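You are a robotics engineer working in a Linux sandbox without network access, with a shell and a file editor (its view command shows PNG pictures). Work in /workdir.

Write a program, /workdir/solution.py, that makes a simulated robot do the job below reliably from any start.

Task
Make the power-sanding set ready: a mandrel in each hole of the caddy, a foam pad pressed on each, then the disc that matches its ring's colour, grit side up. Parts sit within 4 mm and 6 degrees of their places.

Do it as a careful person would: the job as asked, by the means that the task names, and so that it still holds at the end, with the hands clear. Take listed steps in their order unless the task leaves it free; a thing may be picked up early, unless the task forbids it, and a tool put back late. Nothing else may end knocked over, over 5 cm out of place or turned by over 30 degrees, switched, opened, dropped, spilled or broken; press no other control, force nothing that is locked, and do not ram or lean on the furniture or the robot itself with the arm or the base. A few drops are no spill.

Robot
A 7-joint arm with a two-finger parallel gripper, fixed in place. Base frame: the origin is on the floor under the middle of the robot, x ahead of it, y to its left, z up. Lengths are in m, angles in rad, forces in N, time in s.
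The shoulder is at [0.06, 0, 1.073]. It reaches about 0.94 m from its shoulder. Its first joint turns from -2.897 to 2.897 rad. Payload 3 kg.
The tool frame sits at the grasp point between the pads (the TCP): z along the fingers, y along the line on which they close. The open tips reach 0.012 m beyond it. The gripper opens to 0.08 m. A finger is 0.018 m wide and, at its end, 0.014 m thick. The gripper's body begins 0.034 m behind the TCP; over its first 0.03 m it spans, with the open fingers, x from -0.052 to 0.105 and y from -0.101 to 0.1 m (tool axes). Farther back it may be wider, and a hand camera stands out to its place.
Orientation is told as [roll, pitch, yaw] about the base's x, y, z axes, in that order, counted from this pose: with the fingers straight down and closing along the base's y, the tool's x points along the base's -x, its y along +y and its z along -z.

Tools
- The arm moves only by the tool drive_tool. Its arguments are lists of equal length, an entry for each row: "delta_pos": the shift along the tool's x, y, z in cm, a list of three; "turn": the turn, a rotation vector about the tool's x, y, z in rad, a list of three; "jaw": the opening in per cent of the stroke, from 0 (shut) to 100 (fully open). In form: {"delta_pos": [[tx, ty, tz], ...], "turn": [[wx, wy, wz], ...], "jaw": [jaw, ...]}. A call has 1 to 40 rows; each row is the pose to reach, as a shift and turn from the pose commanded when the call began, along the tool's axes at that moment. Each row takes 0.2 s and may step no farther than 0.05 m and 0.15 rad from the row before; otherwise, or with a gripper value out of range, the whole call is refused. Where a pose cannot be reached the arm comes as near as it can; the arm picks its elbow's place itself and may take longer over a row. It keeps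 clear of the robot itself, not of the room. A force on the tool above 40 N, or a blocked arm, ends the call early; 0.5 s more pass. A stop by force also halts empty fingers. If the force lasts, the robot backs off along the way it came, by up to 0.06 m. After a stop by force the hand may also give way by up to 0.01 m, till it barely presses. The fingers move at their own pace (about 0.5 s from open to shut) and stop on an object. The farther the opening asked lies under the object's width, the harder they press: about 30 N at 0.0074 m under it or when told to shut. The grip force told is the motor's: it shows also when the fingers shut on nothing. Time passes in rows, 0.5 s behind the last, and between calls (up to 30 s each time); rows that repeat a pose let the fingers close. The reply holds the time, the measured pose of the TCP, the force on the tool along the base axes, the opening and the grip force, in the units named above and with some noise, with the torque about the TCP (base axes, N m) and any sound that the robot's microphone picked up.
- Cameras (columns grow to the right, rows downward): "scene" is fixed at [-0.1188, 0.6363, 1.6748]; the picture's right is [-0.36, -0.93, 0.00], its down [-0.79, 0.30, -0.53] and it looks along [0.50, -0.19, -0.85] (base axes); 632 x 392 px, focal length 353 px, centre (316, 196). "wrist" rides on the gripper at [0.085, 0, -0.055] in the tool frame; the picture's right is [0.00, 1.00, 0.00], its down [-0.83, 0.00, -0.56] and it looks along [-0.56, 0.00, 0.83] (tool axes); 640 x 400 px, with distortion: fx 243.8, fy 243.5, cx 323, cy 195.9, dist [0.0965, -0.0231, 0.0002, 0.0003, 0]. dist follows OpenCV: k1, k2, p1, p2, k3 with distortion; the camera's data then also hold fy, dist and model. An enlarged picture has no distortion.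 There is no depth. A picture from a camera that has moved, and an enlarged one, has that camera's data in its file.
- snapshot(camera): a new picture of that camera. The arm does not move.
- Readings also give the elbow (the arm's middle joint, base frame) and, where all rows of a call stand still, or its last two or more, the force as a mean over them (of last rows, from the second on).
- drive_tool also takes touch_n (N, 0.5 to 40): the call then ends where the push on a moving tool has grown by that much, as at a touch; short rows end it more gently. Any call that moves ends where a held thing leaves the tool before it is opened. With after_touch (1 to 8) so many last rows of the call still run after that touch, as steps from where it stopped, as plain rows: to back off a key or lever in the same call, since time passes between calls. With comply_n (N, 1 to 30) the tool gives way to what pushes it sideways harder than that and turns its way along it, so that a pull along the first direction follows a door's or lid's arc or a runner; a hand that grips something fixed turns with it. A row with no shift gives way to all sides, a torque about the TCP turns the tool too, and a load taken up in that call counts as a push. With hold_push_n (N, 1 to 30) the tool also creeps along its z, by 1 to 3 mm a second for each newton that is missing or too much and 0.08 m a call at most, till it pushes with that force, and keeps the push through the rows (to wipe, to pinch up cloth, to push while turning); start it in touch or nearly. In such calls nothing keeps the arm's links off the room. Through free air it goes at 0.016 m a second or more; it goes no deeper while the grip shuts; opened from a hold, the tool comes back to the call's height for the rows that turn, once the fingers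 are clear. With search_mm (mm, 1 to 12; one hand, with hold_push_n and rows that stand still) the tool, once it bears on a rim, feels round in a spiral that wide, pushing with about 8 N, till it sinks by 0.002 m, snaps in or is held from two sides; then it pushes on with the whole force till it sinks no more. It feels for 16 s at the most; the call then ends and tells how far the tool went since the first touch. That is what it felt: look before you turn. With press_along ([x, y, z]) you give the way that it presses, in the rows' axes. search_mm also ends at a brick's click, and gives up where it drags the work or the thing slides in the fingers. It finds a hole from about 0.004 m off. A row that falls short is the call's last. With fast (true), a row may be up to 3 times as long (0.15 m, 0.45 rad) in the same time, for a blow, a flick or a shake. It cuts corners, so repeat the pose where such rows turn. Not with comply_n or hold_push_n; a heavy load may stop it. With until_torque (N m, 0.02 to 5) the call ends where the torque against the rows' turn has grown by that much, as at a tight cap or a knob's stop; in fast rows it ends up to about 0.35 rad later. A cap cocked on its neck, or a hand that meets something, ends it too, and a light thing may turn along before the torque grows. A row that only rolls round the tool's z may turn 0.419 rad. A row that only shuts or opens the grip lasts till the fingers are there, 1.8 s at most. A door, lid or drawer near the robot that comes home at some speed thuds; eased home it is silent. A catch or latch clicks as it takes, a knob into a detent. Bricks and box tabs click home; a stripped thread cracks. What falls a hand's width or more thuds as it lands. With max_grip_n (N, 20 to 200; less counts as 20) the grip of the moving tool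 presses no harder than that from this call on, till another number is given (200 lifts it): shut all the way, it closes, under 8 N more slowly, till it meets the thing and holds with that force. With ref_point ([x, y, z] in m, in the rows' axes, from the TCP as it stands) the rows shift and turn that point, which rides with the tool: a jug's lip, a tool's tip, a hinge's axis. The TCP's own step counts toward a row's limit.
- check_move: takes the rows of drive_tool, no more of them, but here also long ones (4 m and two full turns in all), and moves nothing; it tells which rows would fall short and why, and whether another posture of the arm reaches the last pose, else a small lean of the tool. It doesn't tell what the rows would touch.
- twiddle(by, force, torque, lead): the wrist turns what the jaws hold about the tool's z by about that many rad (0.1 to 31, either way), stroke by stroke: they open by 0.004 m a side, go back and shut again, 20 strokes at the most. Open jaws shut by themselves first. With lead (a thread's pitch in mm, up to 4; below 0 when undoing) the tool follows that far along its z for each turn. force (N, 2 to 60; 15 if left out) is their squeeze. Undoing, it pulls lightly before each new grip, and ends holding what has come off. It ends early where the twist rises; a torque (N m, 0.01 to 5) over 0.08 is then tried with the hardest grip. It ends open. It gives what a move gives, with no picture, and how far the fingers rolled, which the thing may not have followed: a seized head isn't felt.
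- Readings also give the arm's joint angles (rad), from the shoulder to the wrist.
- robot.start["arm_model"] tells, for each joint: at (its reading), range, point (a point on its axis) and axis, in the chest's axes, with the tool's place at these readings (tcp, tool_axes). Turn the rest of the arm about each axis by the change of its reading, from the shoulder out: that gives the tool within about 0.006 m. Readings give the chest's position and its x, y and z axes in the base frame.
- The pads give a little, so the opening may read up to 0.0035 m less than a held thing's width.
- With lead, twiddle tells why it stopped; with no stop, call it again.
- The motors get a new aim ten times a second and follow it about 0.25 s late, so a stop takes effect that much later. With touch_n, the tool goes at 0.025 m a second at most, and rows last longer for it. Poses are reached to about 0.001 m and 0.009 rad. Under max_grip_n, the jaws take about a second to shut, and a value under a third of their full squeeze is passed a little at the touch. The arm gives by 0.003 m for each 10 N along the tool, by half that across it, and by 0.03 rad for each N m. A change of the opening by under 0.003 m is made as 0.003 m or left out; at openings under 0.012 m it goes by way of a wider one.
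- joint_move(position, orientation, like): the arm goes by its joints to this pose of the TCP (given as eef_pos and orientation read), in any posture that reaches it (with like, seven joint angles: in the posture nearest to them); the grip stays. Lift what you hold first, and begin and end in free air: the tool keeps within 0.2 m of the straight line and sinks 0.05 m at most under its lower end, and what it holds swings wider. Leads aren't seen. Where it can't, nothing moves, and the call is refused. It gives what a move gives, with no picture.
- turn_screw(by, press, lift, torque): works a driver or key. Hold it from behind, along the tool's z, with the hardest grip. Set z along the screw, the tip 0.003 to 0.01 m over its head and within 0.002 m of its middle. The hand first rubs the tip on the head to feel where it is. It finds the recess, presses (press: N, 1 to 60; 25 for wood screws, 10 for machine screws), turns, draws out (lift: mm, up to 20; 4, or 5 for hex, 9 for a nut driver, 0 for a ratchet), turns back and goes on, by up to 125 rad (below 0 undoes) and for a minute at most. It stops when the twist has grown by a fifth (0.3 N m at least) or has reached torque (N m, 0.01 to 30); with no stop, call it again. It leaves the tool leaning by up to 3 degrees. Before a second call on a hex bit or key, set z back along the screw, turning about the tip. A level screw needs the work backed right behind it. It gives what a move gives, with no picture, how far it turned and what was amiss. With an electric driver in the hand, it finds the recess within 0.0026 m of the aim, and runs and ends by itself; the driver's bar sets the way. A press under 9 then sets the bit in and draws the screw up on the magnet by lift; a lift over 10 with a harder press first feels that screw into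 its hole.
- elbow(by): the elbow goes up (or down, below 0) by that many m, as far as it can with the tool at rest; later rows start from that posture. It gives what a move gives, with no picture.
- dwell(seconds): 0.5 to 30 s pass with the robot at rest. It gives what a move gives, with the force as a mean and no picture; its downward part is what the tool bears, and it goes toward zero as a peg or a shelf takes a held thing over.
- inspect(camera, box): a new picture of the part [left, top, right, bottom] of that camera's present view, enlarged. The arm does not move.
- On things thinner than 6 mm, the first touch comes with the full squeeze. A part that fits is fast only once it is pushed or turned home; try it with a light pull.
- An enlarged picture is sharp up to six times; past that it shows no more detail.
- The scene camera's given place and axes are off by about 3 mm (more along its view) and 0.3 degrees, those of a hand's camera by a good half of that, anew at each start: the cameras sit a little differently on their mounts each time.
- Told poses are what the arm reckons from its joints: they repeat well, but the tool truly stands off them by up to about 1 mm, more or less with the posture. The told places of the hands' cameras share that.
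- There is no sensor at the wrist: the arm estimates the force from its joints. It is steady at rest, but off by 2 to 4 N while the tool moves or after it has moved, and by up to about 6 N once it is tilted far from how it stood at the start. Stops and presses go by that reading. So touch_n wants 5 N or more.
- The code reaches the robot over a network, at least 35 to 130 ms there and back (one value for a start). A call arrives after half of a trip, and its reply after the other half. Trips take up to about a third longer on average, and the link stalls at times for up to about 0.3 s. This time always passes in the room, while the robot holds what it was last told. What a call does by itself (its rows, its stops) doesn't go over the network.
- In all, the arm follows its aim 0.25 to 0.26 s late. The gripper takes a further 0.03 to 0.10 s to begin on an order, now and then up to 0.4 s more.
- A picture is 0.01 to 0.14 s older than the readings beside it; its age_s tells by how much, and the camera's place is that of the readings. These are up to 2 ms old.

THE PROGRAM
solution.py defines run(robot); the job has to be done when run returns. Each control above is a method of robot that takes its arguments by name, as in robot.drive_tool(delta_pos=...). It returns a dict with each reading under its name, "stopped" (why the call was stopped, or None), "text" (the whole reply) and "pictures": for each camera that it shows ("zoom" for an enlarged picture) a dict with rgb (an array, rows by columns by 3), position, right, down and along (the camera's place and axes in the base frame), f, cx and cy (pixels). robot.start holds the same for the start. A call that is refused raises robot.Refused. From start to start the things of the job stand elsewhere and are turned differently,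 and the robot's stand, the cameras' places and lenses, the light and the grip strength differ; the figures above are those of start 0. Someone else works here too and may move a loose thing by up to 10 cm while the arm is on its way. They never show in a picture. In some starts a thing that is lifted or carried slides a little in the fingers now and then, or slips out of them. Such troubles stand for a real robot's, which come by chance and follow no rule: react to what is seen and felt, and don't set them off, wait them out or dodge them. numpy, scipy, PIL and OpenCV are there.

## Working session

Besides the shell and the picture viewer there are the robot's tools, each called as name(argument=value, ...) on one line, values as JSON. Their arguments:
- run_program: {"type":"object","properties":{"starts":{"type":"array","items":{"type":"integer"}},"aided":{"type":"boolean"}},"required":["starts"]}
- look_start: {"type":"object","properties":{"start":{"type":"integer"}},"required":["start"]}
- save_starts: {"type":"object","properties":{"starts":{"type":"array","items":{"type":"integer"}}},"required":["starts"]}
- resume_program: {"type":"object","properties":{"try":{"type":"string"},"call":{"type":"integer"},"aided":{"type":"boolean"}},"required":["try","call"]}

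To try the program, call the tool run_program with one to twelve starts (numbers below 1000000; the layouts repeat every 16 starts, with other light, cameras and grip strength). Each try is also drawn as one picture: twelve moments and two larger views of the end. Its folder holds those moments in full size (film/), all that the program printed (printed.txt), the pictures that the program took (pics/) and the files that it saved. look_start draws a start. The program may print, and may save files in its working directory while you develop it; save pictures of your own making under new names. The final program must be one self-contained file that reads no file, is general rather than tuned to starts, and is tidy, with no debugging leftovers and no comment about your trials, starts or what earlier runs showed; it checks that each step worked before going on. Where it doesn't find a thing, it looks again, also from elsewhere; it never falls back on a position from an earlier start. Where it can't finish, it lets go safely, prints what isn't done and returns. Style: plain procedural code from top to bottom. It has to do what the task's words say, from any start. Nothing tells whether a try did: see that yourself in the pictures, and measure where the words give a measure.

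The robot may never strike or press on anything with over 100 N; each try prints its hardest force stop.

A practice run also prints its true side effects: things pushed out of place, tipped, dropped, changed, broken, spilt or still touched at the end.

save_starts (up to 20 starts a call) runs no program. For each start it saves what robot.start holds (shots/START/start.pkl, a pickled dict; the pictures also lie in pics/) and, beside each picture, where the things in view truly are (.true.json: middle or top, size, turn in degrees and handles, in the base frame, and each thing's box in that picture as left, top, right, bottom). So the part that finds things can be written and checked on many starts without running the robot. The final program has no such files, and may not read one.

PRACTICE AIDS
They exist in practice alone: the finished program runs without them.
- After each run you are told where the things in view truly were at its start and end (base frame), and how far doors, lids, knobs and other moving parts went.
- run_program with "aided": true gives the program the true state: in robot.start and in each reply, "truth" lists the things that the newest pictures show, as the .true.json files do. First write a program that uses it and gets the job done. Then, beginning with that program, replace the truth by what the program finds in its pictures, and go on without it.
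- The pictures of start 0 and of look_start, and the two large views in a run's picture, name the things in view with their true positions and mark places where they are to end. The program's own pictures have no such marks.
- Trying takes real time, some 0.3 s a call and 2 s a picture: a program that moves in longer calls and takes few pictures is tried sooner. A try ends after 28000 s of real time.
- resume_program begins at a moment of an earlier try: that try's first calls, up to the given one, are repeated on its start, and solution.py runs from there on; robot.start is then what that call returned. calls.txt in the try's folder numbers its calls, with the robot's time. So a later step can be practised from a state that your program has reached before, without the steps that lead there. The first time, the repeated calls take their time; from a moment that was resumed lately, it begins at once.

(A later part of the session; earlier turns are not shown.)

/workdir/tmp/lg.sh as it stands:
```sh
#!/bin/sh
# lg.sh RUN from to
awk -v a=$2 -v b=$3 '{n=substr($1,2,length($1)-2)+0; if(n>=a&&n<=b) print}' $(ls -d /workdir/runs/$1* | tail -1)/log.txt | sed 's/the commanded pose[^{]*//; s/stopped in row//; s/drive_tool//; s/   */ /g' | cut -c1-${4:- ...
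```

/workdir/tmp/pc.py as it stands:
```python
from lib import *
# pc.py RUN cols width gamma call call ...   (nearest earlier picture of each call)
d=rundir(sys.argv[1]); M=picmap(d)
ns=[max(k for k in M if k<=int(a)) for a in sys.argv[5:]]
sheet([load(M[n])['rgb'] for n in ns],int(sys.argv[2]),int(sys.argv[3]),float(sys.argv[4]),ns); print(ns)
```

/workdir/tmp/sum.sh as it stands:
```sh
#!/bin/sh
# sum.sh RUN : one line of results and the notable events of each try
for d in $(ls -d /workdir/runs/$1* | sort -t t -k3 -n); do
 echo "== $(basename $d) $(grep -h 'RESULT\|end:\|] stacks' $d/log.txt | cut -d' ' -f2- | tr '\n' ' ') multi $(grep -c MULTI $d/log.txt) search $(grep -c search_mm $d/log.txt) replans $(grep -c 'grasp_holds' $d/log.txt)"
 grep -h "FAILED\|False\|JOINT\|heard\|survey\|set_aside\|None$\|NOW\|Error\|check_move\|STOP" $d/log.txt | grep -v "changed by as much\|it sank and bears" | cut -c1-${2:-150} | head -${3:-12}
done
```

run_program(starts=[4,5,102,109,110,111,113,120], aided=true)

```text
start 4: the program ran to its end; ended at 1089 s after 811 calls; force stops 0; side effects: none; picture: runs/026_start4/film.png
truly, at the start (base frame, m): mandrel caddy middle [0.479, 0.303, 0.758], turned 140.0 degrees; sanding mandrel middle [0.315, 0.728, 0.763], turned -10.0 degrees; foam pad middle [0.569, 0.103, 0.754], turned 38.0 degrees; abrasive disc middle [0.826, 0.249, 0.76], turned -45.0 degrees; sanding mandrel middle [0.387, 0.509, 0.772], turned 156.0 degrees; foam pad middle [0.665, 0.088, 0.755], turned -45.0 degrees; abrasive disc middle [0.714, 0.253, 0.76], turned -45.0 degrees; sanding mandrel middle [0.257, 0.649, 0.763], turned -58.0 degrees; foam pad middle [0.724, -0.066, 0.746], turned 150.0 degrees; abrasive disc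 middle [0.884, 0.191, 0.76], turned -45.0 degrees; sanding mandrel middle [0.175, 0.488, 0.763], turned -70.0 degrees; foam pad middle [0.684, -0.001, 0.755], turned -51.0 degrees; abrasive disc middle [0.83, 0.137, 0.76], turned -45.0 degrees; sanding mandrel middle [0.398, 0.669, 0.772], turned -44.0 degrees; foam pad middle [0.718, 0.141, 0.755], turned -45.0 degrees; abrasive disc middle [0.772, 0.195, 0.76], turned -45.0 degrees
truly, at the end (base frame, m): mandrel caddy middle [0.479, 0.303, 0.758], turned 140.0 degrees; sanding mandrel middle [0.444, 0.261, 0.776], turned -34.0 degrees; foam pad middle [0.566, 0.099, 0.752], turned 33.0 degrees; abrasive disc middle [0.507, 0.209, 0.814], turned -53.0 degrees; sanding mandrel middle [0.324, 0.557, 0.763], turned -119.0 degrees; foam pad middle [0.565, 0.281, 0.805], turned 2.0 degrees; abrasive disc middle [0.714, 0.253, 0.76], turned -45.0 degrees; sanding mandrel middle [0.506, 0.21, 0.776], turned -104.0 degrees; foam pad middle [0.506, 0.211, 0.805], turned 170.0 degrees; abrasive disc middle [0.884, 0.191, 0.76], turned -45.0 degrees; sanding mandrel middle [0.504, 0.332, 0.776], turned -138.0 degrees; foam pad middle [0.503, 0.331, 0.805], turned -15.0 degrees; abrasive disc middle [0.564, 0.281, 0.814], turned -30.0 degrees; sanding mandrel middle [0.443, 0.384, 0.776], turned -60.0 degrees; foam pad middle [0.714, 0.134, 0.755], turned -40.0 degrees; abrasive disc middle [0.503, 0.331, 0.813], turned -22.0 degrees
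Not done: the yellow ring lacks its pad, disc.
Not done: the green ring lacks its mandrel, pad, disc.

start 5: the program ran to its end; ended at 794 s after 668 calls; force stops 0; side effects: none; picture: runs/026_start5/film.png
truly, at the start (base frame, m): mandrel caddy middle [0.394, 0.28, 0.758], turned -149.0 degrees; sanding mandrel middle [0.091, 0.592, 0.763], turned 165.0 degrees; foam pad middle [0.498, 0.053, 0.755], turned 71.0 degrees; abrasive disc middle [0.739, 0.2, 0.76], turned -47.0 degrees; sanding mandrel middle [0.091, 0.474, 0.772], turned 119.0 degrees; foam pad middle [0.594, -0.019, 0.755], turned 36.0 degrees; abrasive disc middle [0.627, 0.208, 0.76], turned -47.0 degrees; sanding mandrel middle [0.169, 0.667, 0.763], turned -49.0 degrees; foam pad middle [0.651, -0.075, 0.751], turned -109.0 degrees; abrasive disc middle [0.794, 0.139, 0.76], turned -47.0 degrees; sanding mandrel middle [0.274, 0.478, 0.772], turned -49.0 degrees; foam pad middle [0.571, 0.156, 0.755], turned -47.0 degrees; abrasive disc middle [0.739, 0.088, 0.76], turned -47.0 degrees; sanding mandrel middle [0.239, 0.577, 0.772], turned -105.0 degrees; foam pad middle [0.627, 0.096, 0.755], turned -47.0 degrees; abrasive disc middle [0.683, 0.148, 0.76], turned -47.0 degrees
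truly, at the end (base frame, m): mandrel caddy middle [0.394, 0.28, 0.758], turned -149.0 degrees; sanding mandrel middle [0.355, 0.192, 0.776], turned 105.0 degrees; foam pad middle [0.308, 0.272, 0.805], turned 115.0 degrees; abrasive disc middle [0.491, 0.276, 0.814], turned -33.0 degrees; foam pad middle [0.356, 0.193, 0.805], turned 87.0 degrees; abrasive disc middle [0.424, 0.234, 0.814], turned -32.0 degrees; sanding mandrel middle [0.443, 0.354, 0.776], turned -88.0 degrees; foam pad middle [0.376, 0.313, 0.805], turned -56.0 degrees; abrasive disc middle [0.356, 0.191, 0.814], turned -25.0 degrees; sanding mandrel middle [0.491, 0.275, 0.776], turned -77.0 degrees; foam pad middle [0.423, 0.235, 0.805], turned -45.0 degrees; abrasive disc middle [0.443, 0.354, 0.814], turned 20.0 degrees; foam pad middle [0.492, 0.277, 0.805], turned 15.0 degrees; abrasive disc middle [0.375, 0.313, 0.814], turned -3.0 degrees; foam pad middle [0.443, 0.354, 0.805], turned 178.0 degrees; abrasive disc middle [0.309, 0.271, 0.814], turned -24.0 degrees

start 102: the program ran to its end; ended at 835 s after 677 calls; force stops 0; side effects: none; picture: runs/026_start102/film.png
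truly, at the start (base frame, m): mandrel caddy middle [0.304, 0.454, 0.758], turned -127.0 degrees; sanding mandrel middle [0.059, 0.768, 0.763], turned 154.0 degrees; foam pad middle [0.412, 0.245, 0.755], turned -3.0 degrees; abrasive disc middle [0.649, 0.359, 0.76], turned -44.0 degrees; sanding mandrel middle [0.08, 0.539, 0.772], turned 144.0 degrees; foam pad middle [0.486, 0.181, 0.755], turned -16.0 degrees; abrasive disc middle [0.537, 0.361, 0.76], turned -44.0 degrees; sanding mandrel middle [0.122, 0.678, 0.772], turned -47.0 degrees; foam pad middle [0.541, 0.11, 0.755], turned -158.0 degrees; abrasive disc middle [0.708, 0.302, 0.76], turned -44.0 degrees; sanding mandrel middle [0.184, 0.612, 0.772], turned -47.0 degrees; foam pad middle [0.485, 0.306, 0.755], turned -44.0 degrees; abrasive disc middle [0.655, 0.247, 0.76], turned -44.0 degrees; sanding mandrel middle [0.16, 0.854, 0.763], turned 115.0 degrees; foam pad middle [0.544, 0.249, 0.755], turned -44.0 degrees; abrasive disc middle [0.596, 0.304, 0.76], turned -44.0 degrees
truly, at the end (base frame, m): mandrel caddy middle [0.304, 0.454, 0.758], turned -127.0 degrees; sanding mandrel middle [0.3, 0.358, 0.776], turned 125.0 degrees; foam pad middle [0.348, 0.424, 0.805], turned 17.0 degrees; abrasive disc middle [0.395, 0.486, 0.814], turned -6.0 degrees; sanding mandrel middle [0.274, 0.477, 0.776], turned 84.0 degrees; foam pad middle [0.226, 0.414, 0.805], turned 17.0 degrees; abrasive disc middle [0.348, 0.424, 0.814], turned -37.0 degrees; sanding mandrel middle [0.348, 0.422, 0.776], turned -76.0 degrees; foam pad middle [0.3, 0.358, 0.805], turned -136.0 degrees; abrasive disc middle [0.3, 0.359, 0.814], turned -13.0 degrees; sanding mandrel middle [0.395, 0.486, 0.776], turned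 -70.0 degrees; foam pad middle [0.274, 0.478, 0.805], turned -38.0 degrees; abrasive disc middle [0.32, 0.542, 0.814], turned -6.0 degrees; sanding mandrel middle [0.226, 0.413, 0.776], turned 91.0 degrees; foam pad middle [0.395, 0.487, 0.805], turned -22.0 degrees; abrasive disc middle [0.274, 0.477, 0.814], turned -7.0 degrees

start 109: the program ran to its end; ended at 882 s after 693 calls; force stops 0; side effects: none; picture: runs/026_start109/film.png
truly, at the start (base frame, m): mandrel caddy middle [0.451, 0.45, 0.758], turned 39.0 degrees; sanding mandrel middle [0.256, 0.827, 0.763], turned 115.0 degrees; foam pad middle [0.511, 0.19, 0.755], turned 144.0 degrees; abrasive disc middle [0.755, 0.32, 0.76], turned -45.0 degrees; sanding mandrel middle [0.197, 0.469, 0.763], turned 151.0 degrees; foam pad middle [0.616, 0.13, 0.755], turned -109.0 degrees; abrasive disc middle [0.643, 0.324, 0.76], turned -45.0 degrees; sanding mandrel middle [0.151, 0.732, 0.763], turned -158.0 degrees; foam pad middle [0.658, 0.055, 0.755], turned -149.0 degrees; abrasive disc middle [0.813, 0.262, 0.76], turned -45.0 degrees; sanding mandrel middle [0.283, 0.497, 0.763], turned 144.0 degrees; foam pad middle [0.544, 0.28, 0.755], turned 24.0 degrees; abrasive disc middle [0.759, 0.208, 0.76], turned -45.0 degrees; sanding mandrel middle [0.095, 0.66, 0.763], turned 74.0 degrees; foam pad middle [0.697, 0.166, 0.755], turned 108.0 degrees; abrasive disc middle [0.701, 0.266, 0.76], turned -45.0 degrees
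truly, at the end (base frame, m): mandrel caddy middle [0.451, 0.45, 0.758], turned 39.0 degrees; sanding mandrel middle [0.48, 0.543, 0.776], turned 85.0 degrees; foam pad middle [0.537, 0.471, 0.805], turned 177.0 degrees; abrasive disc middle [0.355, 0.44, 0.814], turned -22.0 degrees; sanding mandrel middle [0.417, 0.492, 0.776], turned 84.0 degrees; foam pad middle [0.354, 0.441, 0.805], turned -63.0 degrees; abrasive disc middle [0.419, 0.493, 0.814], turned -45.0 degrees; sanding mandrel middle [0.476, 0.421, 0.776], turned 173.0 degrees; foam pad middle [0.475, 0.42, 0.805], turned -87.0 degrees; abrasive disc middle [0.479, 0.543, 0.814], turned -23.0 degrees; sanding mandrel middle [0.537, 0.471, 0.776], turned 122.0 degrees; foam pad middle [0.479, 0.543, 0.805], turned 40.0 degrees; abrasive disc middle [0.414, 0.37, 0.814], turned -7.0 degrees; sanding mandrel middle [0.355, 0.442, 0.776], turned 36.0 degrees; foam pad middle [0.417, 0.493, 0.805], turned 124.0 degrees; abrasive disc middle [0.475, 0.421, 0.814], turned -29.0 degrees

start 110: the program ran to its end; ended at 836 s after 671 calls; force stops 0; side effects: none; picture: runs/026_start110/film.png
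truly, at the start (base frame, m): mandrel caddy middle [0.676, 0.028, 0.758], turned -88.0 degrees; sanding mandrel middle [0.589, 0.447, 0.763], turned 105.0 degrees; foam pad middle [0.515, -0.137, 0.752], turned -41.0 degrees; abrasive disc middle [0.81, -0.258, 0.76], turned -90.0 degrees; sanding mandrel middle [0.622, 0.211, 0.772], turned -4.0 degrees; foam pad middle [0.539, -0.415, 0.746], turned 106.0 degrees; abrasive disc middle [0.734, -0.176, 0.76], turned -90.0 degrees; sanding mandrel middle [0.702, 0.345, 0.772], turned -90.0 degrees; foam pad middle [0.582, -0.34, 0.755], turned -90.0 degrees; abrasive disc middle [0.81, -0.34, 0.76], turned -90.0 degrees; sanding mandrel middle [0.533, 0.238, 0.763], turned -126.0 degrees; foam pad middle [0.658, -0.176, 0.755], turned -90.0 degrees; abrasive disc middle [0.734, -0.34, 0.76], turned -90.0 degrees; sanding mandrel middle [0.697, 0.442, 0.763], turned -127.0 degrees; foam pad middle [0.721, -0.416, 0.746], turned -76.0 degrees; abrasive disc middle [0.734, -0.258, 0.76], turned -90.0 degrees
truly, at the end (base frame, m): mandrel caddy middle [0.676, 0.028, 0.758], turned -88.0 degrees; sanding mandrel middle [0.638, 0.027, 0.776], turned 66.0 degrees; foam pad middle [0.641, -0.053, 0.805], turned -26.0 degrees; abrasive disc middle [0.728, 0.112, 0.813], turned -82.0 degrees; sanding mandrel middle [0.733, -0.05, 0.776], turned -57.0 degrees; foam pad middle [0.638, 0.027, 0.805], turned 128.0 degrees; abrasive disc middle [0.73, 0.032, 0.814], turned -82.0 degrees; sanding mandrel middle [0.73, 0.031, 0.776], turned -112.0 degrees; foam pad middle [0.636, 0.108, 0.805], turned -48.0 degrees; abrasive disc middle [0.734, -0.049, 0.814], turned -90.0 degrees; sanding mandrel middle [0.727, 0.111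, 0.776], turned -148.0 degrees; foam pad middle [0.73, 0.032, 0.805], turned -97.0 degrees; abrasive disc middle [0.635, 0.107, 0.814], turned -53.0 degrees; sanding mandrel middle [0.635, 0.107, 0.776], turned -165.0 degrees; foam pad middle [0.727, 0.112, 0.805], turned -38.0 degrees; abrasive disc middle [0.638, 0.027, 0.814], turned -67.0 degrees

start 111: the program ran to its end; ended at 855 s after 698 calls; force stops 0; side effects: none; picture: runs/026_start111/film.png
truly, at the start (base frame, m): mandrel caddy middle [0.625, -0.059, 0.758], turned -177.0 degrees; sanding mandrel middle [0.541, 0.36, 0.763], turned -111.0 degrees; foam pad middle [0.471, -0.251, 0.753], turned -47.0 degrees; abrasive disc middle [0.76, -0.358, 0.76], turned -90.0 degrees; sanding mandrel middle [0.48, 0.197, 0.763], turned 95.0 degrees; foam pad middle [0.532, -0.358, 0.755], turned -90.0 degrees; abrasive disc middle [0.684, -0.276, 0.76], turned -90.0 degrees; sanding mandrel middle [0.66, 0.227, 0.772], turned -93.0 degrees; foam pad middle [0.465, -0.483, 0.752], turned 111.0 degrees; abrasive disc middle [0.76, -0.44, 0.76], turned -90.0 degrees; sanding mandrel middle [0.611, 0.098, 0.772], turned 102.0 degrees; foam pad middle [0.608, -0.276, 0.755], turned -90.0 degrees; abrasive disc middle [0.684, -0.44, 0.76], turned -90.0 degrees; sanding mandrel middle [0.719, 0.341, 0.763], turned -173.0 degrees; foam pad middle [0.608, -0.358, 0.755], turned -90.0 degrees; abrasive disc middle [0.684, -0.358, 0.76], turned -90.0 degrees
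truly, at the end (base frame, m): mandrel caddy middle [0.625, -0.059, 0.758], turned -177.0 degrees; sanding mandrel middle [0.548, -0.116, 0.776], turned -162.0 degrees; foam pad middle [0.549, -0.116, 0.805], turned -31.0 degrees; abrasive disc middle [0.708, -0.11, 0.814], turned -90.0 degrees; sanding mandrel middle [0.544, -0.025, 0.776], turned 103.0 degrees; foam pad middle [0.628, -0.113, 0.805], turned -72.0 degrees; abrasive disc middle [0.629, -0.113, 0.814], turned -82.0 degrees; sanding mandrel middle [0.628, -0.113, 0.776], turned -123.0 degrees; foam pad middle [0.545, -0.024, 0.805], turned 163.0 degrees; abrasive disc middle [0.549, -0.116, 0.814], turned -83.0 degrees; sanding mandrel middle [0.704, -0.017, 0.776], turned 71.0 degrees; foam pad middle [0.708, -0.109, 0.805], turned -76.0 degrees; abrasive disc middle [0.704, -0.018, 0.814], turned -60.0 degrees; sanding mandrel middle [0.624, -0.021, 0.776], turned 157.0 degrees; foam pad middle [0.704, -0.017, 0.805], turned -67.0 degrees; abrasive disc middle [0.624, -0.021, 0.814], turned -67.0 degrees

start 113: the program ran to its end; ended at 1090 s after 749 calls; force stops 0; side effects: none; picture: runs/026_start113/film.png
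truly, at the start (base frame, m): mandrel caddy middle [0.43, 0.32, 0.758], turned -45.0 degrees; sanding mandrel middle [0.285, 0.556, 0.772], turned -155.0 degrees; foam pad middle [0.549, 0.171, 0.755], turned 5.0 degrees; abrasive disc middle [0.72, 0.214, 0.76], turned -45.0 degrees; sanding mandrel middle [0.182, 0.418, 0.772], turned -165.0 degrees; foam pad middle [0.52, 0.018, 0.755], turned -169.0 degrees; abrasive disc middle [0.608, 0.218, 0.76], turned -45.0 degrees; sanding mandrel middle [0.103, 0.603, 0.763], turned -69.0 degrees; foam pad middle [0.624, -0.1, 0.746], turned -41.0 degrees; abrasive disc middle [0.778, 0.156, 0.76], turned -45.0 degrees; sanding mandrel middle [0.327, 0.484, 0.772], turned -59.0 degrees; foam pad middle [0.419, 0.13, 0.746], turned -59.0 degrees; abrasive disc middle [0.724, 0.102, 0.76], turned -45.0 degrees; sanding mandrel middle [0.184, 0.647, 0.763], turned -152.0 degrees; foam pad middle [0.612, 0.106, 0.755], turned -45.0 degrees; abrasive disc middle [0.666, 0.16, 0.76], turned -45.0 degrees
truly, at the end (base frame, m): mandrel caddy middle [0.43, 0.32, 0.758], turned -45.0 degrees; sanding mandrel middle [0.46, 0.236, 0.776], turned 167.0 degrees; foam pad middle [0.468, 0.359, 0.805], turned 23.0 degrees; abrasive disc middle [0.412, 0.414, 0.814], turned -14.0 degrees; sanding mandrel middle [0.468, 0.358, 0.776], turned -169.0 degrees; foam pad middle [0.412, 0.414, 0.805], turned -124.0 degrees; abrasive disc middle [0.468, 0.358, 0.814], turned -38.0 degrees; sanding mandrel middle [0.525, 0.302, 0.776], turned -121.0 degrees; foam pad middle [0.526, 0.301, 0.805], turned 9.0 degrees; abrasive disc middle [0.525, 0.302, 0.814], turned -22.0 degrees; sanding mandrel middle [0.412, 0.414, 0.776], turned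 -69.0 degrees; foam pad middle [0.423, 0.126, 0.746], turned -43.0 degrees; abrasive disc middle [0.725, 0.102, 0.76], turned -45.0 degrees; sanding mandrel middle [0.403, 0.292, 0.776], turned 166.0 degrees; foam pad middle [0.613, 0.105, 0.755], turned -45.0 degrees; abrasive disc middle [0.667, 0.159, 0.76], turned -45.0 degrees
Not done: the white ring lacks its pad, disc.
Not done: the purple ring lacks its pad, disc.
Not done: the blue ring lacks its pad, disc.

start 120: the program ran to its end; ended at 1285 s after 918 calls; force stops 0; side effects: none; picture: runs/026_start120/film.png
truly, at the start (base frame, m): mandrel caddy middle [0.546, 0.291, 0.758], turned -126.0 degrees; sanding mandrel middle [0.272, 0.401, 0.772], turned 2.0 degrees; foam pad middle [0.553, 0.075, 0.755], turned 133.0 degrees; abrasive disc middle [0.82, 0.185, 0.76], turned -45.0 degrees; sanding mandrel middle [0.124, 0.474, 0.763], turned -140.0 degrees; foam pad middle [0.63, 0.018, 0.755], turned -92.0 degrees; abrasive disc middle [0.709, 0.189, 0.76], turned -45.0 degrees; sanding mandrel middle [0.225, 0.551, 0.763], turned 73.0 degrees; foam pad middle [0.732, -0.088, 0.753], turned -48.0 degrees; abrasive disc middle [0.878, 0.126, 0.76], turned -45.0 degrees; sanding mandrel middle [0.367, 0.348, 0.757], turned -150.0 degrees; foam pad middle [0.655, 0.136, 0.755], turned -45.0 degrees; abrasive disc middle [0.824, 0.073, 0.76], turned -45.0 degrees; sanding mandrel middle [0.347, 0.664, 0.763], turned 136.0 degrees; foam pad middle [0.713, 0.077, 0.755], turned -45.0 degrees; abrasive disc middle [0.766, 0.131, 0.76], turned -45.0 degrees
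truly, at the end (base frame, m): mandrel caddy middle [0.546, 0.291, 0.758], turned -126.0 degrees; sanding mandrel middle [0.637, 0.324, 0.776], turned -28.0 degrees; foam pad middle [0.543, 0.195, 0.805], turned 155.0 degrees; abrasive disc middle [0.638, 0.325, 0.814], turned -30.0 degrees; sanding mandrel middle [0.543, 0.195, 0.776], turned -87.0 degrees; foam pad middle [0.469, 0.25, 0.805], turned -94.0 degrees; abrasive disc middle [0.59, 0.261, 0.813], turned -31.0 degrees; sanding mandrel middle [0.59, 0.26, 0.776], turned 27.0 degrees; foam pad middle [0.591, 0.26, 0.805], turned 17.0 degrees; abrasive disc middle [0.511, 0.189, 0.8], turned -52.0 degrees; sanding mandrel middle [0.468, 0.249, 0.776], turned -169.0 degrees; foam pad middle [0.637, 0.325, 0.805], turned -30.0 degrees; abrasive disc middle [0.563, 0.38, 0.814], turned -30.0 degrees; sanding mandrel middle [0.515, 0.314, 0.776], turned 100.0 degrees; foam pad middle [0.515, 0.314, 0.805], turned -14.0 degrees; abrasive disc middle [0.515, 0.314, 0.814], turned 14.0 degrees
Not done: the green ring lacks its disc.
```

```bash
cd /workdir/tmp && ./sum.sh 026 140 9
```

```text
== 026_start4 survey loose [7, 6, 6] stacks [0, 0, 0, 0, 0, 0] trays 5 survey loose [0, 6, 6] stacks [1, 1, 0, 1, 1, 1] trays 5 survey loose [2, 6, 6] stacks [1, 1, 0, 1, 1, 1] trays 5 survey loose [0, 6, 6] stacks [1, 1, 0, 1, 1, 1] trays 5 survey loose [1, 2, 6] stacks [2, 1, 0, 2, 2, 2] trays 5 survey loose [0, 2, 6] stacks [2, 1, 0, 2, 2, 2] trays 5 survey loose [2, 2, 6] stacks [2, 1, 0, 2, 2, 2] trays 5 survey loose [0, 2, 2] stacks [3, 1, 0, 3, 3, 3] trays 5 survey loose [2, 2, 2] stacks [3, 1, 0, 3, 3, 3] trays 5 survey loose [0, 2, 2] stacks [3, 1, 0, 3, 3, 3] trays 5 survey loose [2, 2, 2] stacks [3, 1, 0, 3, 3,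 3] trays 5 survey loose [0, 2, 2] stacks [3, 1, 0, 3, 3, 3] trays 5 survey loose [2, 2, 2] stacks [3, 1, 0, 3, 3, 3] trays 5 stacks [3, 1, 0, 3, 3, 3] end: clock 1089.0 cpu 182 RESULT 012 1?? ??? ?01 111 1?? worst 1.9 mm 0 deg  multi 12 search 1 replans 0
[27] survey loose [7, 6, 6] stacks [0, 0, 0, 0, 0, 0] trays 5
[30] remeasure   False black 1 views share 0.20 at [244.2, 532.2, 778.5] tilt 35.9 hsv [152.6, 0.1, 0.2] 
[67]   STOP drive_tool  {'heard': 'thud'} [0.388, 0.5086, 0.8232] 0.0678
[68] remeasure   False black 3 views share 0.24 at [387.5, 508.7, 794.9] tilt 0.9 hsv [18.9, 0.3, 0.3] 
[68] reach_for   False share 0.24 q [1.0, 0.5, -0.0, 2.0, 0.0, 0.6, 0.1]
[204] survey loose [0, 6, 6] stacks [1, 1, 0, 1, 1, 1] trays 5
[214] survey loose [2, 6, 6] stacks [1, 1, 0, 1, 1, 1] trays 5
[217] remeasure   False black 1 views share 0.29 at [315.7, 565.7, 765.2] tilt 63.8 hsv [221.4, 0.0, 0.2] ERR [4.4, -8.2, -8.2] truetilt 60
[220] remeasure   False black 1 views share 0.22 at [245.1, 532.0, 779.1] tilt 35.2 hsv [134.6, 0.1, 0.2] 
== 026_start5 survey loose [6, 6, 6] stacks [0, 0, 0, 0, 0, 0] trays 5 stacks [3, 3, 3, 3, 3, 3] end: clock 793.6 cpu 61 RESULT 131 122 233 0?1 ?21 02? worst 3.2 mm 0 deg  multi 16 search 0 replans 0
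[27] survey loose [6, 6, 6] stacks [0, 0, 0, 0, 0, 0] trays 5
[354]   JOINT_MOVE [0.586, 0.147, -0.014, 1.696, 0.002, 1.522, 0.002]
[392] remeasure   False orange 1 views share 0.10 at [486.7, 228.1, 771.5] tilt 49.1 hsv [32.5, 0.4, 0.3] 
== 026_start102 survey loose [6, 6, 6] stacks [0, 0, 0, 0, 0, 0] trays 5 survey loose [0, 1, 6] stacks [2, 2, 2, 1, 2, 2] trays 5 stacks [3, 3, 3, 3, 3, 3] end: clock 834.6 cpu 63 RESULT 121 133 112 ??2 011 01? worst 2.7 mm 0 deg  multi 17 search 0 replans 0
[27] survey loose [6, 6, 6] stacks [0, 0, 0, 0, 0, 0] trays 5
[388] remeasure   False orange 1 views share 0.52 at [542.6, 104.0, 746.3] tilt 5.0 hsv [32.1, 0.6, 0.7] ERR [1.5, -5.5, -14.7] truetilt 0
[398] survey loose [0, 1, 6] stacks [2, 2, 2, 1, 2, 2] trays 5
== 026_start109 survey loose [7, 6, 6] stacks [0, 0, 0, 0, 0, 0] trays 5 survey loose [1, 6, 6] stacks [1, 1, 1, 0, 1, 1] trays 5 stacks [3, 3, 3, 3, 3, 3] end: clock 882.1 cpu 85 RESULT 012 012 111 ??1 101 00? worst 2.3 mm 0 deg  multi 13 search 0 replans 0
[27] survey loose [7, 6, 6] stacks [0, 0, 0, 0, 0, 0] trays 5
[31] remeasure   False black 1 views share 0.37 at [418.4, 792.1, 770.7] tilt 69.5 hsv [306.7, 0.0, 0.1] 
[34] remeasure   False black 1 views share 0.50 at [146.3, 590.3, 778.1] tilt 37.2 hsv [143.6, 0.1, 0.2] 
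[188] remeasure   False black 1 views share 0.32 at [418.9, 788.1, 784.5] tilt 36.0 hsv [7.9, 0.0, 0.1] 
[199] survey loose [1, 6, 6] stacks [1, 1, 1, 0, 1, 1] trays 5
[233] remeasure   False orange 1 views share 0.30 at [622.5, 122.2, 754.9] tilt 14.8 hsv [31.7, 0.6, 0.5] ERR [5.5, -6.6, -5.9] truetilt 0
== 026_start110 survey loose [6, 6, 6] stacks [0, 0, 0, 0, 0, 0] trays 5 stacks [3, 3, 3, 3, 3, 3] end: clock 835.5 cpu 60 RESULT 122 122 0?2 021 001 10? worst 2.4 mm 0 deg  multi 12 search 0 replans 0
[27] survey loose [6, 6, 6] stacks [0, 0, 0, 0, 0, 0] trays 5
[212] remeasure   False orange 1 views share 0.49 at [509.7, -142.3, 749.3] tilt 23.2 hsv [33.0, 0.6, 0.7] ERR [-3.5, -3.8, -8.2] truetilt 1
[259]   STOP drive_tool stopped in row 4: the held thing left the tool; the commanded pose is now the measured one {} [0.5386, -0.415, 0.753
== 026_start111 survey loose [6, 6, 6] stacks [0, 0, 0, 0, 0, 0] trays 5 survey loose [1, 6, 6] stacks [0, 1, 1, 1, 1, 1] trays 5 survey loose [0, 1, 6] stacks [1, 2, 2, 2, 2, 2] trays 5 stacks [3, 3, 3, 3, 3, 3] end: clock 854.7 cpu 81 RESULT ?01 001 122 112 1?1 12? worst 2.3 mm 0 deg  multi 15 search 0 replans 1
[27] survey loose [6, 6, 6] stacks [0, 0, 0, 0, 0, 0] trays 5
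[30] remeasure   False black 1 views share 0.34 at [481.1, 203.8, 767.4] tilt 66.5 hsv [351.2, 0.1, 0.1] ERR [-13.4, 22.7, -4.9] truetilt 0
[190] survey loose [1, 6, 6] stacks [0, 1, 1, 1, 1, 1] trays 5
[275] remeasure   False orange 1 views share 0.48 at [462.4, -487.1, 746.7] tilt 11.1 hsv [33.1, 0.6, 0.6] ERR [-1.5, -4.0, -11.2] truetilt 
[429] survey loose [0, 1, 6] stacks [1, 2, 2, 2, 2, 2] trays 5
== 026_start113 survey loose [6, 6, 6] stacks [0, 0, 0, 0, 0, 0] trays 5 survey loose [0, 5, 6] stacks [1, 1, 1, 2, 1, 1] trays 5 survey loose [1, 5, 6] stacks [1, 1, 1, 2, 1, 1] trays 5 survey loose [0, 3, 6] stacks [1, 1, 1, 2, 2, 2] trays 5 survey loose [0, 3, 6] stacks [1, 1, 1, 2, 2, 2] trays 5 survey loose [2, 3, 6] stacks [1, 1, 1, 2, 2, 2] trays 5 survey loose [0, 3, 3] stacks [1, 1, 1, 3, 3, 3] trays 5 survey loose [2, 3, 3] stacks [1, 1, 1, 3, 3, 3] trays 5 survey loose [0, 3, 3] stacks [1, 1, 1, 3, 3, 3] trays 5 stacks [1, 1, 1, 3, 3, 3] end: clock 1090.0 cpu 177 RESULT 111 011 011 ??? 1?? 1?? worst 1.4 mm 0 deg  multi 10 search 0 replans 0
[27] survey loose [6, 6, 6] stacks [0, 0, 0, 0, 0, 0] trays 5
[259] measure_held   False share 0.96 top [0.6, 0.0, 2.5] axis [-0.2, 0.0] w 39.8 f 5 ERR [-1.0, -0.2, -0.6] truetilt 0
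[259] seat FAILED holding False at [611.6, 105.8, 822.9]
[271] survey loose [0, 5, 6] stacks [1, 1, 1, 2, 1, 1] trays 5
[301]   STOP drive_tool stopped in row 4: the held thing left the tool; the commanded pose is now the measured one {} [0.6432, 0.0966, 0.868
[301] travel FAILED to [397.8, 412.5, 900.0] at [643.2, 96.6, 868.7] q [0.7, 0.5, -0.5, 2.1, 0.5, 0.7, 0.4]
[301] seat FAILED holding False at [643.2, 96.6, 868.7]
[313] survey loose [1, 5, 6] stacks [1, 1, 1, 2, 1, 1] trays 5
[482]   STOP drive_tool stopped in row 4: the held thing left the tool; the commanded pose is now the measured one {} [0.4216, 0.1272, 0.755
== 026_start120 survey loose [6, 6, 6] stacks [0, 0, 0, 0, 0, 0] trays 6 survey loose [6, 6, 6] stacks [0, 0, 0, 0, 0, 0] trays 6 survey loose [0, 6, 6] stacks [1, 1, 1, 0, 1, 1] trays 6 survey loose [1, 6, 6] stacks [1, 1, 1, 0, 1, 1] trays 6 survey loose [0, 4, 6] stacks [1, 1, 2, 1, 1, 2] trays 6 survey loose [0, 4, 6] stacks [1, 1, 2, 1, 1, 2] trays 6 survey loose [0, 2, 6] stacks [1, 2, 2, 1, 2, 2] trays 6 survey loose [0, 0, 5] stacks [2, 2, 2, 2, 2, 2] trays 6 survey loose [0, 0, 1] stacks [3, 3, 3, 2, 3, 3] trays 6 survey loose [1, 0, 0] stacks [3, 3, 3, 2, 3, 3] trays 6 survey loose [0, 0, 1] stacks [3, 3, 3, 2, 3, 3] trays 6 survey loose [0, 0, 0] stacks [3, 3, 3, 2, 3, 3] trays 6 survey loose [0, 0, 1] stacks [3, 3, 3, 2, 3, 3] trays 6 survey loose [0, 0, 0] stacks [3, 3, 3, 2, 3, 3] trays 6 stacks [3, 3, 3, 2, 3, 3] end: clock 1285.2 cpu 219 RESULT 012 122 11? ??2 111 02? worst 2.1 mm 0 deg  multi 26 search 0 replans 0
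[27] survey loose [6, 6, 6] stacks [0, 0, 0, 0, 0, 0] trays 6
[55]   STOP drive_tool stopped in row 3: the held thing left the tool; the commanded pose is now the measured one {} [0.4668, 0.249, 0.8162]
[57] lower_mandrel   False off [-0.2, 0.4, 15.6]
[60] measure_held   False MULTI share 0.33 top [-1.2, 0.4, -1.4] axis [-35.6, 0.7] w 32.2 f 0 
[60] seat FAILED holding False at [466.7, 248.9, 840.0]
[64]   JOINT_MOVE [0.595, 0.15, -0.047, 1.689, 0.003, 1.529, -0.003]
[74] survey loose [6, 6, 6] stacks [0, 0, 0, 0, 0, 0] trays 6
[218]   STOP drive_tool stopped in row 8: the held thing left the tool; the commanded pose is now the measured one {} [0.2955, 0.3582, 0.897
[218] travel FAILED to [542.4, 194.3, 906.3] at [295.5, 358.2, 897.1] q [1.1, -0.0, -0.1, 2.6, 0.0, 0.5, 0.1]
```

```bash
cd /workdir/tmp && sed -i "s/RESULT\\\\|end:\\\\|] stacks/RESULT\\\\|end:\\\\|^\\\\[[0-9]*] stacks/; s/\\\\|survey\\\\|set_aside/\\\\|set_aside/" sum.sh && cat sum.sh | tail -4; ./lg.sh 026_start4 58 70; python3 pc.py 026_start4 4 400 0.7 62 63 66 68 216 217 219 220
```

```text
for d in $(ls -d /workdir/runs/$1* | sort -t t -k3 -n); do
 echo "== $(basename $d) $(grep -h 'RESULT\|end:\|^\[[0-9]*] stacks' $d/log.txt | cut -d' ' -f2- | tr '\n' ' ') multi $(grep -c MULTI $d/log.txt) search $(grep -c search_mm $d/log.txt) replans $(grep -c 'grasp_holds' $d/log.txt)"
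 grep -h "FAILED\|False\|JOINT\|heard\|set_aside\|None$\|NOW\|Error\|check_move\|STOP" $d/log.txt | grep -v "changed by as much\|it sank and bears" | cut -c1-${2:-150} | head -${3:-12}
done
[60] is_seated True hole 3 share 0.96 off [-0.3, 0.3, 0.1] tilt 0.2 
[63] remeasure True black 1 views share 0.94 at [387.5, 508.7, 795.2] tilt 0.5 hsv ERR [0.7, -0.2, -0.3] truetilt 0
[63] plan_grasp mandrel black at [387.5, 508.7, 795.2] tilt 0.5 -> lean 0 yaw -5 gap 17.5 stretch 0.520 cost 0.21
[66] remeasure True black 2 views share 0.93 at [387.5, 508.7, 794.9] tilt 0.9 hsv ERR [0.7, 0.0, -0.6] truetilt 0
[67] STOP {'heard': 'thud'} [0.388, 0.5086, 0.8232] 0.0678
[68] remeasure False black 3 views share 0.24 at [387.5, 508.7, 794.9] tilt 0.9 hsv [18.9, 0.3, 0.3] 
[68] reach_for False share 0.24 q [1.0, 0.5, -0.0, 2.0, 0.0, 0.6, 0.1]
[62, 63, 66, 68, 216, 217, 219, 220]
```

View /workdir/tmp/a.png

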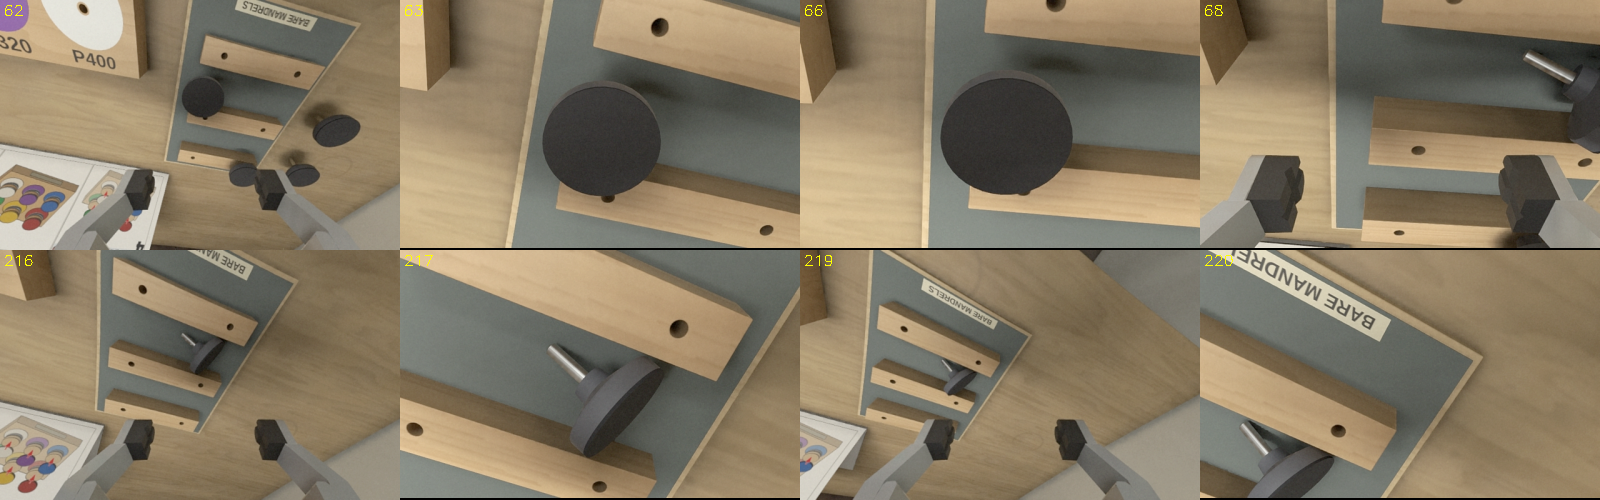

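```bash
cd /workdir/tmp && grep -h "STOP\|FAILED\|False\|measure_held\|None" ../runs/026_start120/log.txt | grep -v "changed by as much\|it sank and bears" | sed 's/the commanded pose[^{]*//; s/stopped in row//; s/drive_tool//; s/   */ /g; s/measure_held/mh/; s/ERR.*truetilt/tt/' | cut -c1-125 | awk 'NR<=75'
```

```text
[42] mh True MULTI share 0.68 top [-2.7, 0.1, -0.7] axis [-35.5, 0.3] w 35.2 f 18 tt 68
[48] mh True MULTI share 0.75 top [-2.0, 0.3, -1.2] axis [-35.5, 0.5] w 35.2 f 18 tt 1
[51] mh True MULTI share 0.72 top [-1.2, 0.4, -1.4] axis [-35.6, 0.7] w 35.2 f 18 tt 1
[55] STOP 3: the held thing left the tool; {} [0.4668, 0.249, 0.8162] 0.0322
[57] lower_mandrel False off [-0.2, 0.4, 15.6]
[60] mh False MULTI share 0.33 top [-1.2, 0.4, -1.4] axis [-35.6, 0.7] w 32.2 f 0 
[60] seat FAILED holding False at [466.7, 248.9, 840.0]
[95] mh True MULTI share 0.70 top [-1.5, -0.3, -0.7] axis [-24.6, 0.6] w 35.4 f 18 
[101] mh True MULTI share 0.73 top [-0.9, -0.1, -1.7] axis [-25.2, -0.0] w 35.2 f 19 
[104] mh True MULTI share 0.74 top [-0.3, -0.1, -1.4] axis [-25.2, 0.2] w 35.4 f 19 
[127] mh True share 0.89 top [-1.0, -0.1, -0.1] axis [0.2, -0.2] w 36.2 f 20 tt 1
[132] mh True share 0.91 top [-0.7, -0.2, -0.4] axis [-0.1, -0.2] w 35.5 f 17 tt 1
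[134] mh True share 0.92 top [-0.6, -0.2, -0.5] axis [-0.1, -0.2] w 35.5 f 17 tt 1
[157] mh True share 0.96 top [0.0, -0.4, -0.8] axis [-0.1, -1.1] w 35.5 f 17 tt 1
[162] mh True share 0.94 top [-0.0, -0.4, -0.7] axis [-0.0, -0.9] w 35.5 f 18 tt 1
[164] mh True share 0.94 top [-0.0, -0.4, -0.8] axis [-0.0, -1.2] w 35.5 f 17 tt 1
[187] mh True share 0.93 top [0.1, -0.1, -1.2] axis [-0.2, 0.3] w 35.4 f 18 tt 0
[192] mh True share 0.90 top [0.4, -0.2, -1.4] axis [-0.5, 0.1] w 35.4 f 18 tt 1
[194] mh True share 0.93 top [0.3, -0.2, -1.4] axis [-0.5, 0.0] w 35.4 f 17 tt 1
[217] mh True share 0.94 top [0.1, -0.0, -1.5] axis [-0.5, -0.1] w 35.5 f 17 tt 1
[218] STOP 8: the held thing left the tool; {} [0.2955, 0.3582, 0.8971] 0.0317
[218] travel FAILED to [542.4, 194.3, 906.3] at [295.5, 358.2, 897.1] q [1.1, -0.0, -0.1, 2.6, 0.0, 0.5, 0.1]
[218] seat FAILED holding False at [295.5, 358.2, 897.1]
[256] mh True MULTI share 0.79 top [-0.1, -0.1, -3.3] axis [-18.3, 0.5] w 35.4 f 18 tt 59
[262] mh True MULTI share 0.82 top [0.3, -0.1, -3.1] axis [-18.6, 0.4] w 35.4 f 18 tt 1
[265] mh True MULTI share 0.79 top [0.7, -0.1, -2.6] axis [-18.5, 0.3] w 35.4 f 17 tt 1
[316] mh True share 0.92 top [-1.0, -0.1, 4.9] axis [-17.7, -0.1] w 40.2 f 5 tt 1
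[321] mh True share 0.96 top [-1.0, -0.1, 5.0] axis [-18.0, -0.3] w 40.2 f 5 tt 1
[323] mh True share 0.91 top [-1.0, -0.2, 5.0] axis [-17.9, -0.4] w 40.2 f 5 tt 0
[352] mh True MULTI share 0.91 top [1.8, -0.3, 3.5] axis [-0.4, 0.0] w 40.2 f 5 
[358] mh True MULTI share 0.81 top [1.0, -0.9, 3.4] axis [-1.6, -0.0] w 40.2 f 5 
[360] mh True share 0.93 top [2.2, -0.5, 3.4] axis [-0.4, -0.0] w 40.2 f 4 
[389] mh False MULTI share 0.74 top [-1.2, -0.2, 4.7] axis [-19.2, 0.3] w 39.4 f 6 tt 1
[389] seat FAILED holding False at [549.9, 72.6, 825.1]
[413] STOP 4: the held thing left the tool; {} [0.6294, 0.0172, 0.7638] 0.0402
[416] mh False MULTI share 0.86 top [-2.8, 0.1, 2.5] axis [0.6, 0.2] w 39.8 f 5 tt 1
[416] seat FAILED holding False at [629.3, 17.0, 823.8]
[442] mh True share 0.96 top [-0.5, -0.5, 3.5] axis [-10.2, 0.3] w 40.2 f 5 tt 18
[447] mh True share 0.94 top [-0.7, -0.5, 3.6] axis [-10.2, 0.5] w 40.2 f 5 tt 1
[449] mh True share 0.91 top [-0.3, -0.5, 3.4] axis [-10.3, 0.5] w 40.2 f 5 tt 1
[477] mh True share 0.88 top [-1.1, -0.3, 4.3] axis [-10.6, 0.3] w 40.5 f 5 tt 0
[482] mh True share 0.90 top [-1.2, -0.2, 4.3] axis [-10.6, 0.3] w 40.5 f 5 tt 0
[484] mh True share 0.95 top [-1.0, -0.2, 4.3] axis [-10.5, 0.5] w 40.5 f 6 tt 0
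[513] mh False MULTI share 0.88 top [-0.7, -0.0, 4.6] axis [-17.7, 0.1] w 39.7 f 5 tt 0
[513] seat FAILED holding False at [550.7, 72.0, 824.8]
[554] mh True MULTI share 0.76 top [1.2, 0.2, 3.0] axis [-19.2, -0.0] w 40.2 f 5 tt 0
[559] mh True share 0.96 top [2.0, -0.2, 3.3] axis [-18.0, 0.0] w 40.2 f 5 tt 1
[561] mh True share 0.92 top [2.4, -0.2, 3.0] axis [-18.0, 0.0] w 40.2 f 5 tt 1
[590] mh True MULTI share 0.88 top [1.1, 0.2, 2.6] axis [-0.5, 0.2] w 40.3 f 5 tt 1
[595] mh True share 0.95 top [1.3, -0.3, 2.7] axis [-0.6, 0.3] w 40.3 f 4 tt 0
[597] mh True share 0.96 top [1.8, -0.4, 2.4] axis [-0.8, 0.3] w 40.3 f 4 tt 0
[626] mh True share 0.89 top [-4.7, -0.4, 8.3] axis [19.2, -0.3] w 50.2 f 23 tt 1
[627] STOP 12: the held thing left the tool; {} [0.5258, 0.1888, 0.9068] 0.0445
[627] travel FAILED to [526.9, 189.8, 906.6] at [525.8, 188.8, 906.8] q [0.3, 0.1, 0.0, 2.6, -0.2, 0.1, -2.8]
[627] seat FAILED holding False at [525.8, 188.8, 906.8]
[654] mh True share 0.94 top [-0.1, -0.3, 3.2] axis [0.4, 1.2] w 50.7 f 23 tt 1
[660] mh True MULTI share 0.92 top [-0.0, 0.2, 3.2] axis [0.4, 1.4] w 50.7 f 23 tt 0
[662] mh True share 0.93 top [0.1, -0.3, 3.0] axis [0.3, 1.4] w 50.7 f 23 tt 0
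[690] mh True share 0.86 top [0.0, -0.2, 3.5] axis [0.2, 1.9] w 50.9 f 23 
[696] mh True MULTI share 0.82 top [-0.1, 0.1, 3.5] axis [0.1, 1.7] w 50.9 f 23 
[698] mh True share 0.87 top [0.0, -0.2, 3.5] axis [0.3, 1.8] w 50.9 f 23 
[726] mh True share 0.94 top [-0.0, -0.3, 2.5] axis [-1.9, 2.3] w 50.7 f 23 tt 2
[732] mh True MULTI share 0.91 top [-0.2, 0.2, 2.4] axis [-2.1, 2.2] w 50.7 f 23 tt 0
[734] mh True share 0.95 top [0.0, -0.2, 2.5] axis [-1.9, 2.2] w 50.7 f 23 tt 0
[763] mh True MULTI share 0.80 top [-0.2, -0.5, 4.3] axis [1.4, 0.8] w 50.9 f 23 tt 1
[769] mh True MULTI share 0.79 top [-0.2, -0.3, 4.6] axis [1.5, 0.6] w 50.9 f 23 tt 1
[772] mh True MULTI share 0.94 top [0.8, -0.2, 4.4] axis [2.3, 0.6] w 50.9 f 23 tt 0
[801] mh True MULTI share 0.79 top [-0.3, 0.3, 3.9] axis [0.8, 1.8] w 50.9 f 24 tt 2
[807] mh True MULTI share 0.78 top [-0.6, -0.2, 3.9] axis [1.0, 2.0] w 50.9 f 23 tt 1
[810] mh True MULTI share 0.95 top [0.4, -0.1, 3.8] axis [1.7, 1.9] w 50.9 f 23 tt 1
[837] remeasure False green 1 views share 0.15 at [529.7, 172.6, 768.1] tilt 55.8 hsv [129.4, 0.5, 0.3] 
[872] remeasure False green 1 views share 0.25 at [528.1, 174.7, 771.4] tilt 56.1 hsv [128.3, 0.6, 0.3] 
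[895] remeasure False green 1 views share 0.14 at [527.0, 175.3, 772.4] tilt 56.3 hsv [129.6, 0.5, 0.3] 
```

```bash
cd /workdir/tmp && python3 pc.py 026_start120 4 400 0.7 51 60 66 217 836 837 871 872; ./lg.sh 026_start120 51 62; ./lg.sh 026_start120 600 628
```

```text
[50, 59, 66, 217, 836, 837, 871, 872]
[51] measure_held True MULTI share 0.72 top [-1.2, 0.4, -1.4] axis [-35.6, 0.7] w 35.2 f 18 ERR [-1.6, 1.5, -1.1] truetilt 1
[55] STOP 3: the held thing left the tool; {} [0.4668, 0.249, 0.8162] 0.0322
[57] STOP 3: the force on the tool changed by as much as was asked; {} [0.4669, 0.2491, 0.8129] 0.0322
[57] lower_mandrel False off [-0.2, 0.4, 15.6]
[60] measure_held False MULTI share 0.33 top [-1.2, 0.4, -1.4] axis [-35.6, 0.7] w 32.2 f 0 
[60] seat FAILED holding False at [466.7, 248.9, 840.0]
[602] is_seated True hole 0 share 0.91 off [0.4, 0.6, 0.1] tilt 0.5 ERR [-0.2, -0.9, -0.2] truetilt 0
[607] stay ['hold_push_n', 'press_along'] F [-3.3, -2.0, 16.1] z 0.8234
[610] press True
[611] is_seated True hole 0 share 0.90 off [0.7, 0.7, 0.0] tilt 0.6 ERR [0.1, -0.8, -0.2] truetilt 0
[615] remeasure True green 1 views share 1.00 at [878.8, 125.9, 763.1] tilt 0.7 hsv ERR [0.7, -0.1, 0.6] truetilt 0
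[615] plan_grasp disc green at [878.8, 125.9, 763.1] tilt 0.7 -> lean -18 yaw 171 gap 9.8 stretch 0.696 cost 0.99
[618] remeasure True green 2 views share 0.92 at [878.2, 126.4, 763.0] tilt 2.0 hsv ERR [0.2, 0.4, 0.5] truetilt 0
[620] remeasure True green 3 views share 0.84 at [878.2, 126.4, 763.0] tilt 1.8 hsv ERR [0.3, 0.3, 0.5] truetilt 0
[623] reach_for True share 0.88 q [0.2, 1.2, -0.0, 1.0, -0.1, 0.6, -2.9]
[626] measure_held True share 0.89 top [-4.7, -0.4, 8.3] axis [19.2, -0.3] w 50.2 f 23 ERR [0.9, 0.1, -0.5] truetilt 1
[627] STOP 12: the held thing left the tool; {} [0.5258, 0.1888, 0.9068] 0.0445
[627] travel FAILED to [526.9, 189.8, 906.6] at [525.8, 188.8, 906.8] q [0.3, 0.1, 0.0, 2.6, -0.2, 0.1, -2.8]
[627] seat FAILED holding False at [525.8, 188.8, 906.8]
```

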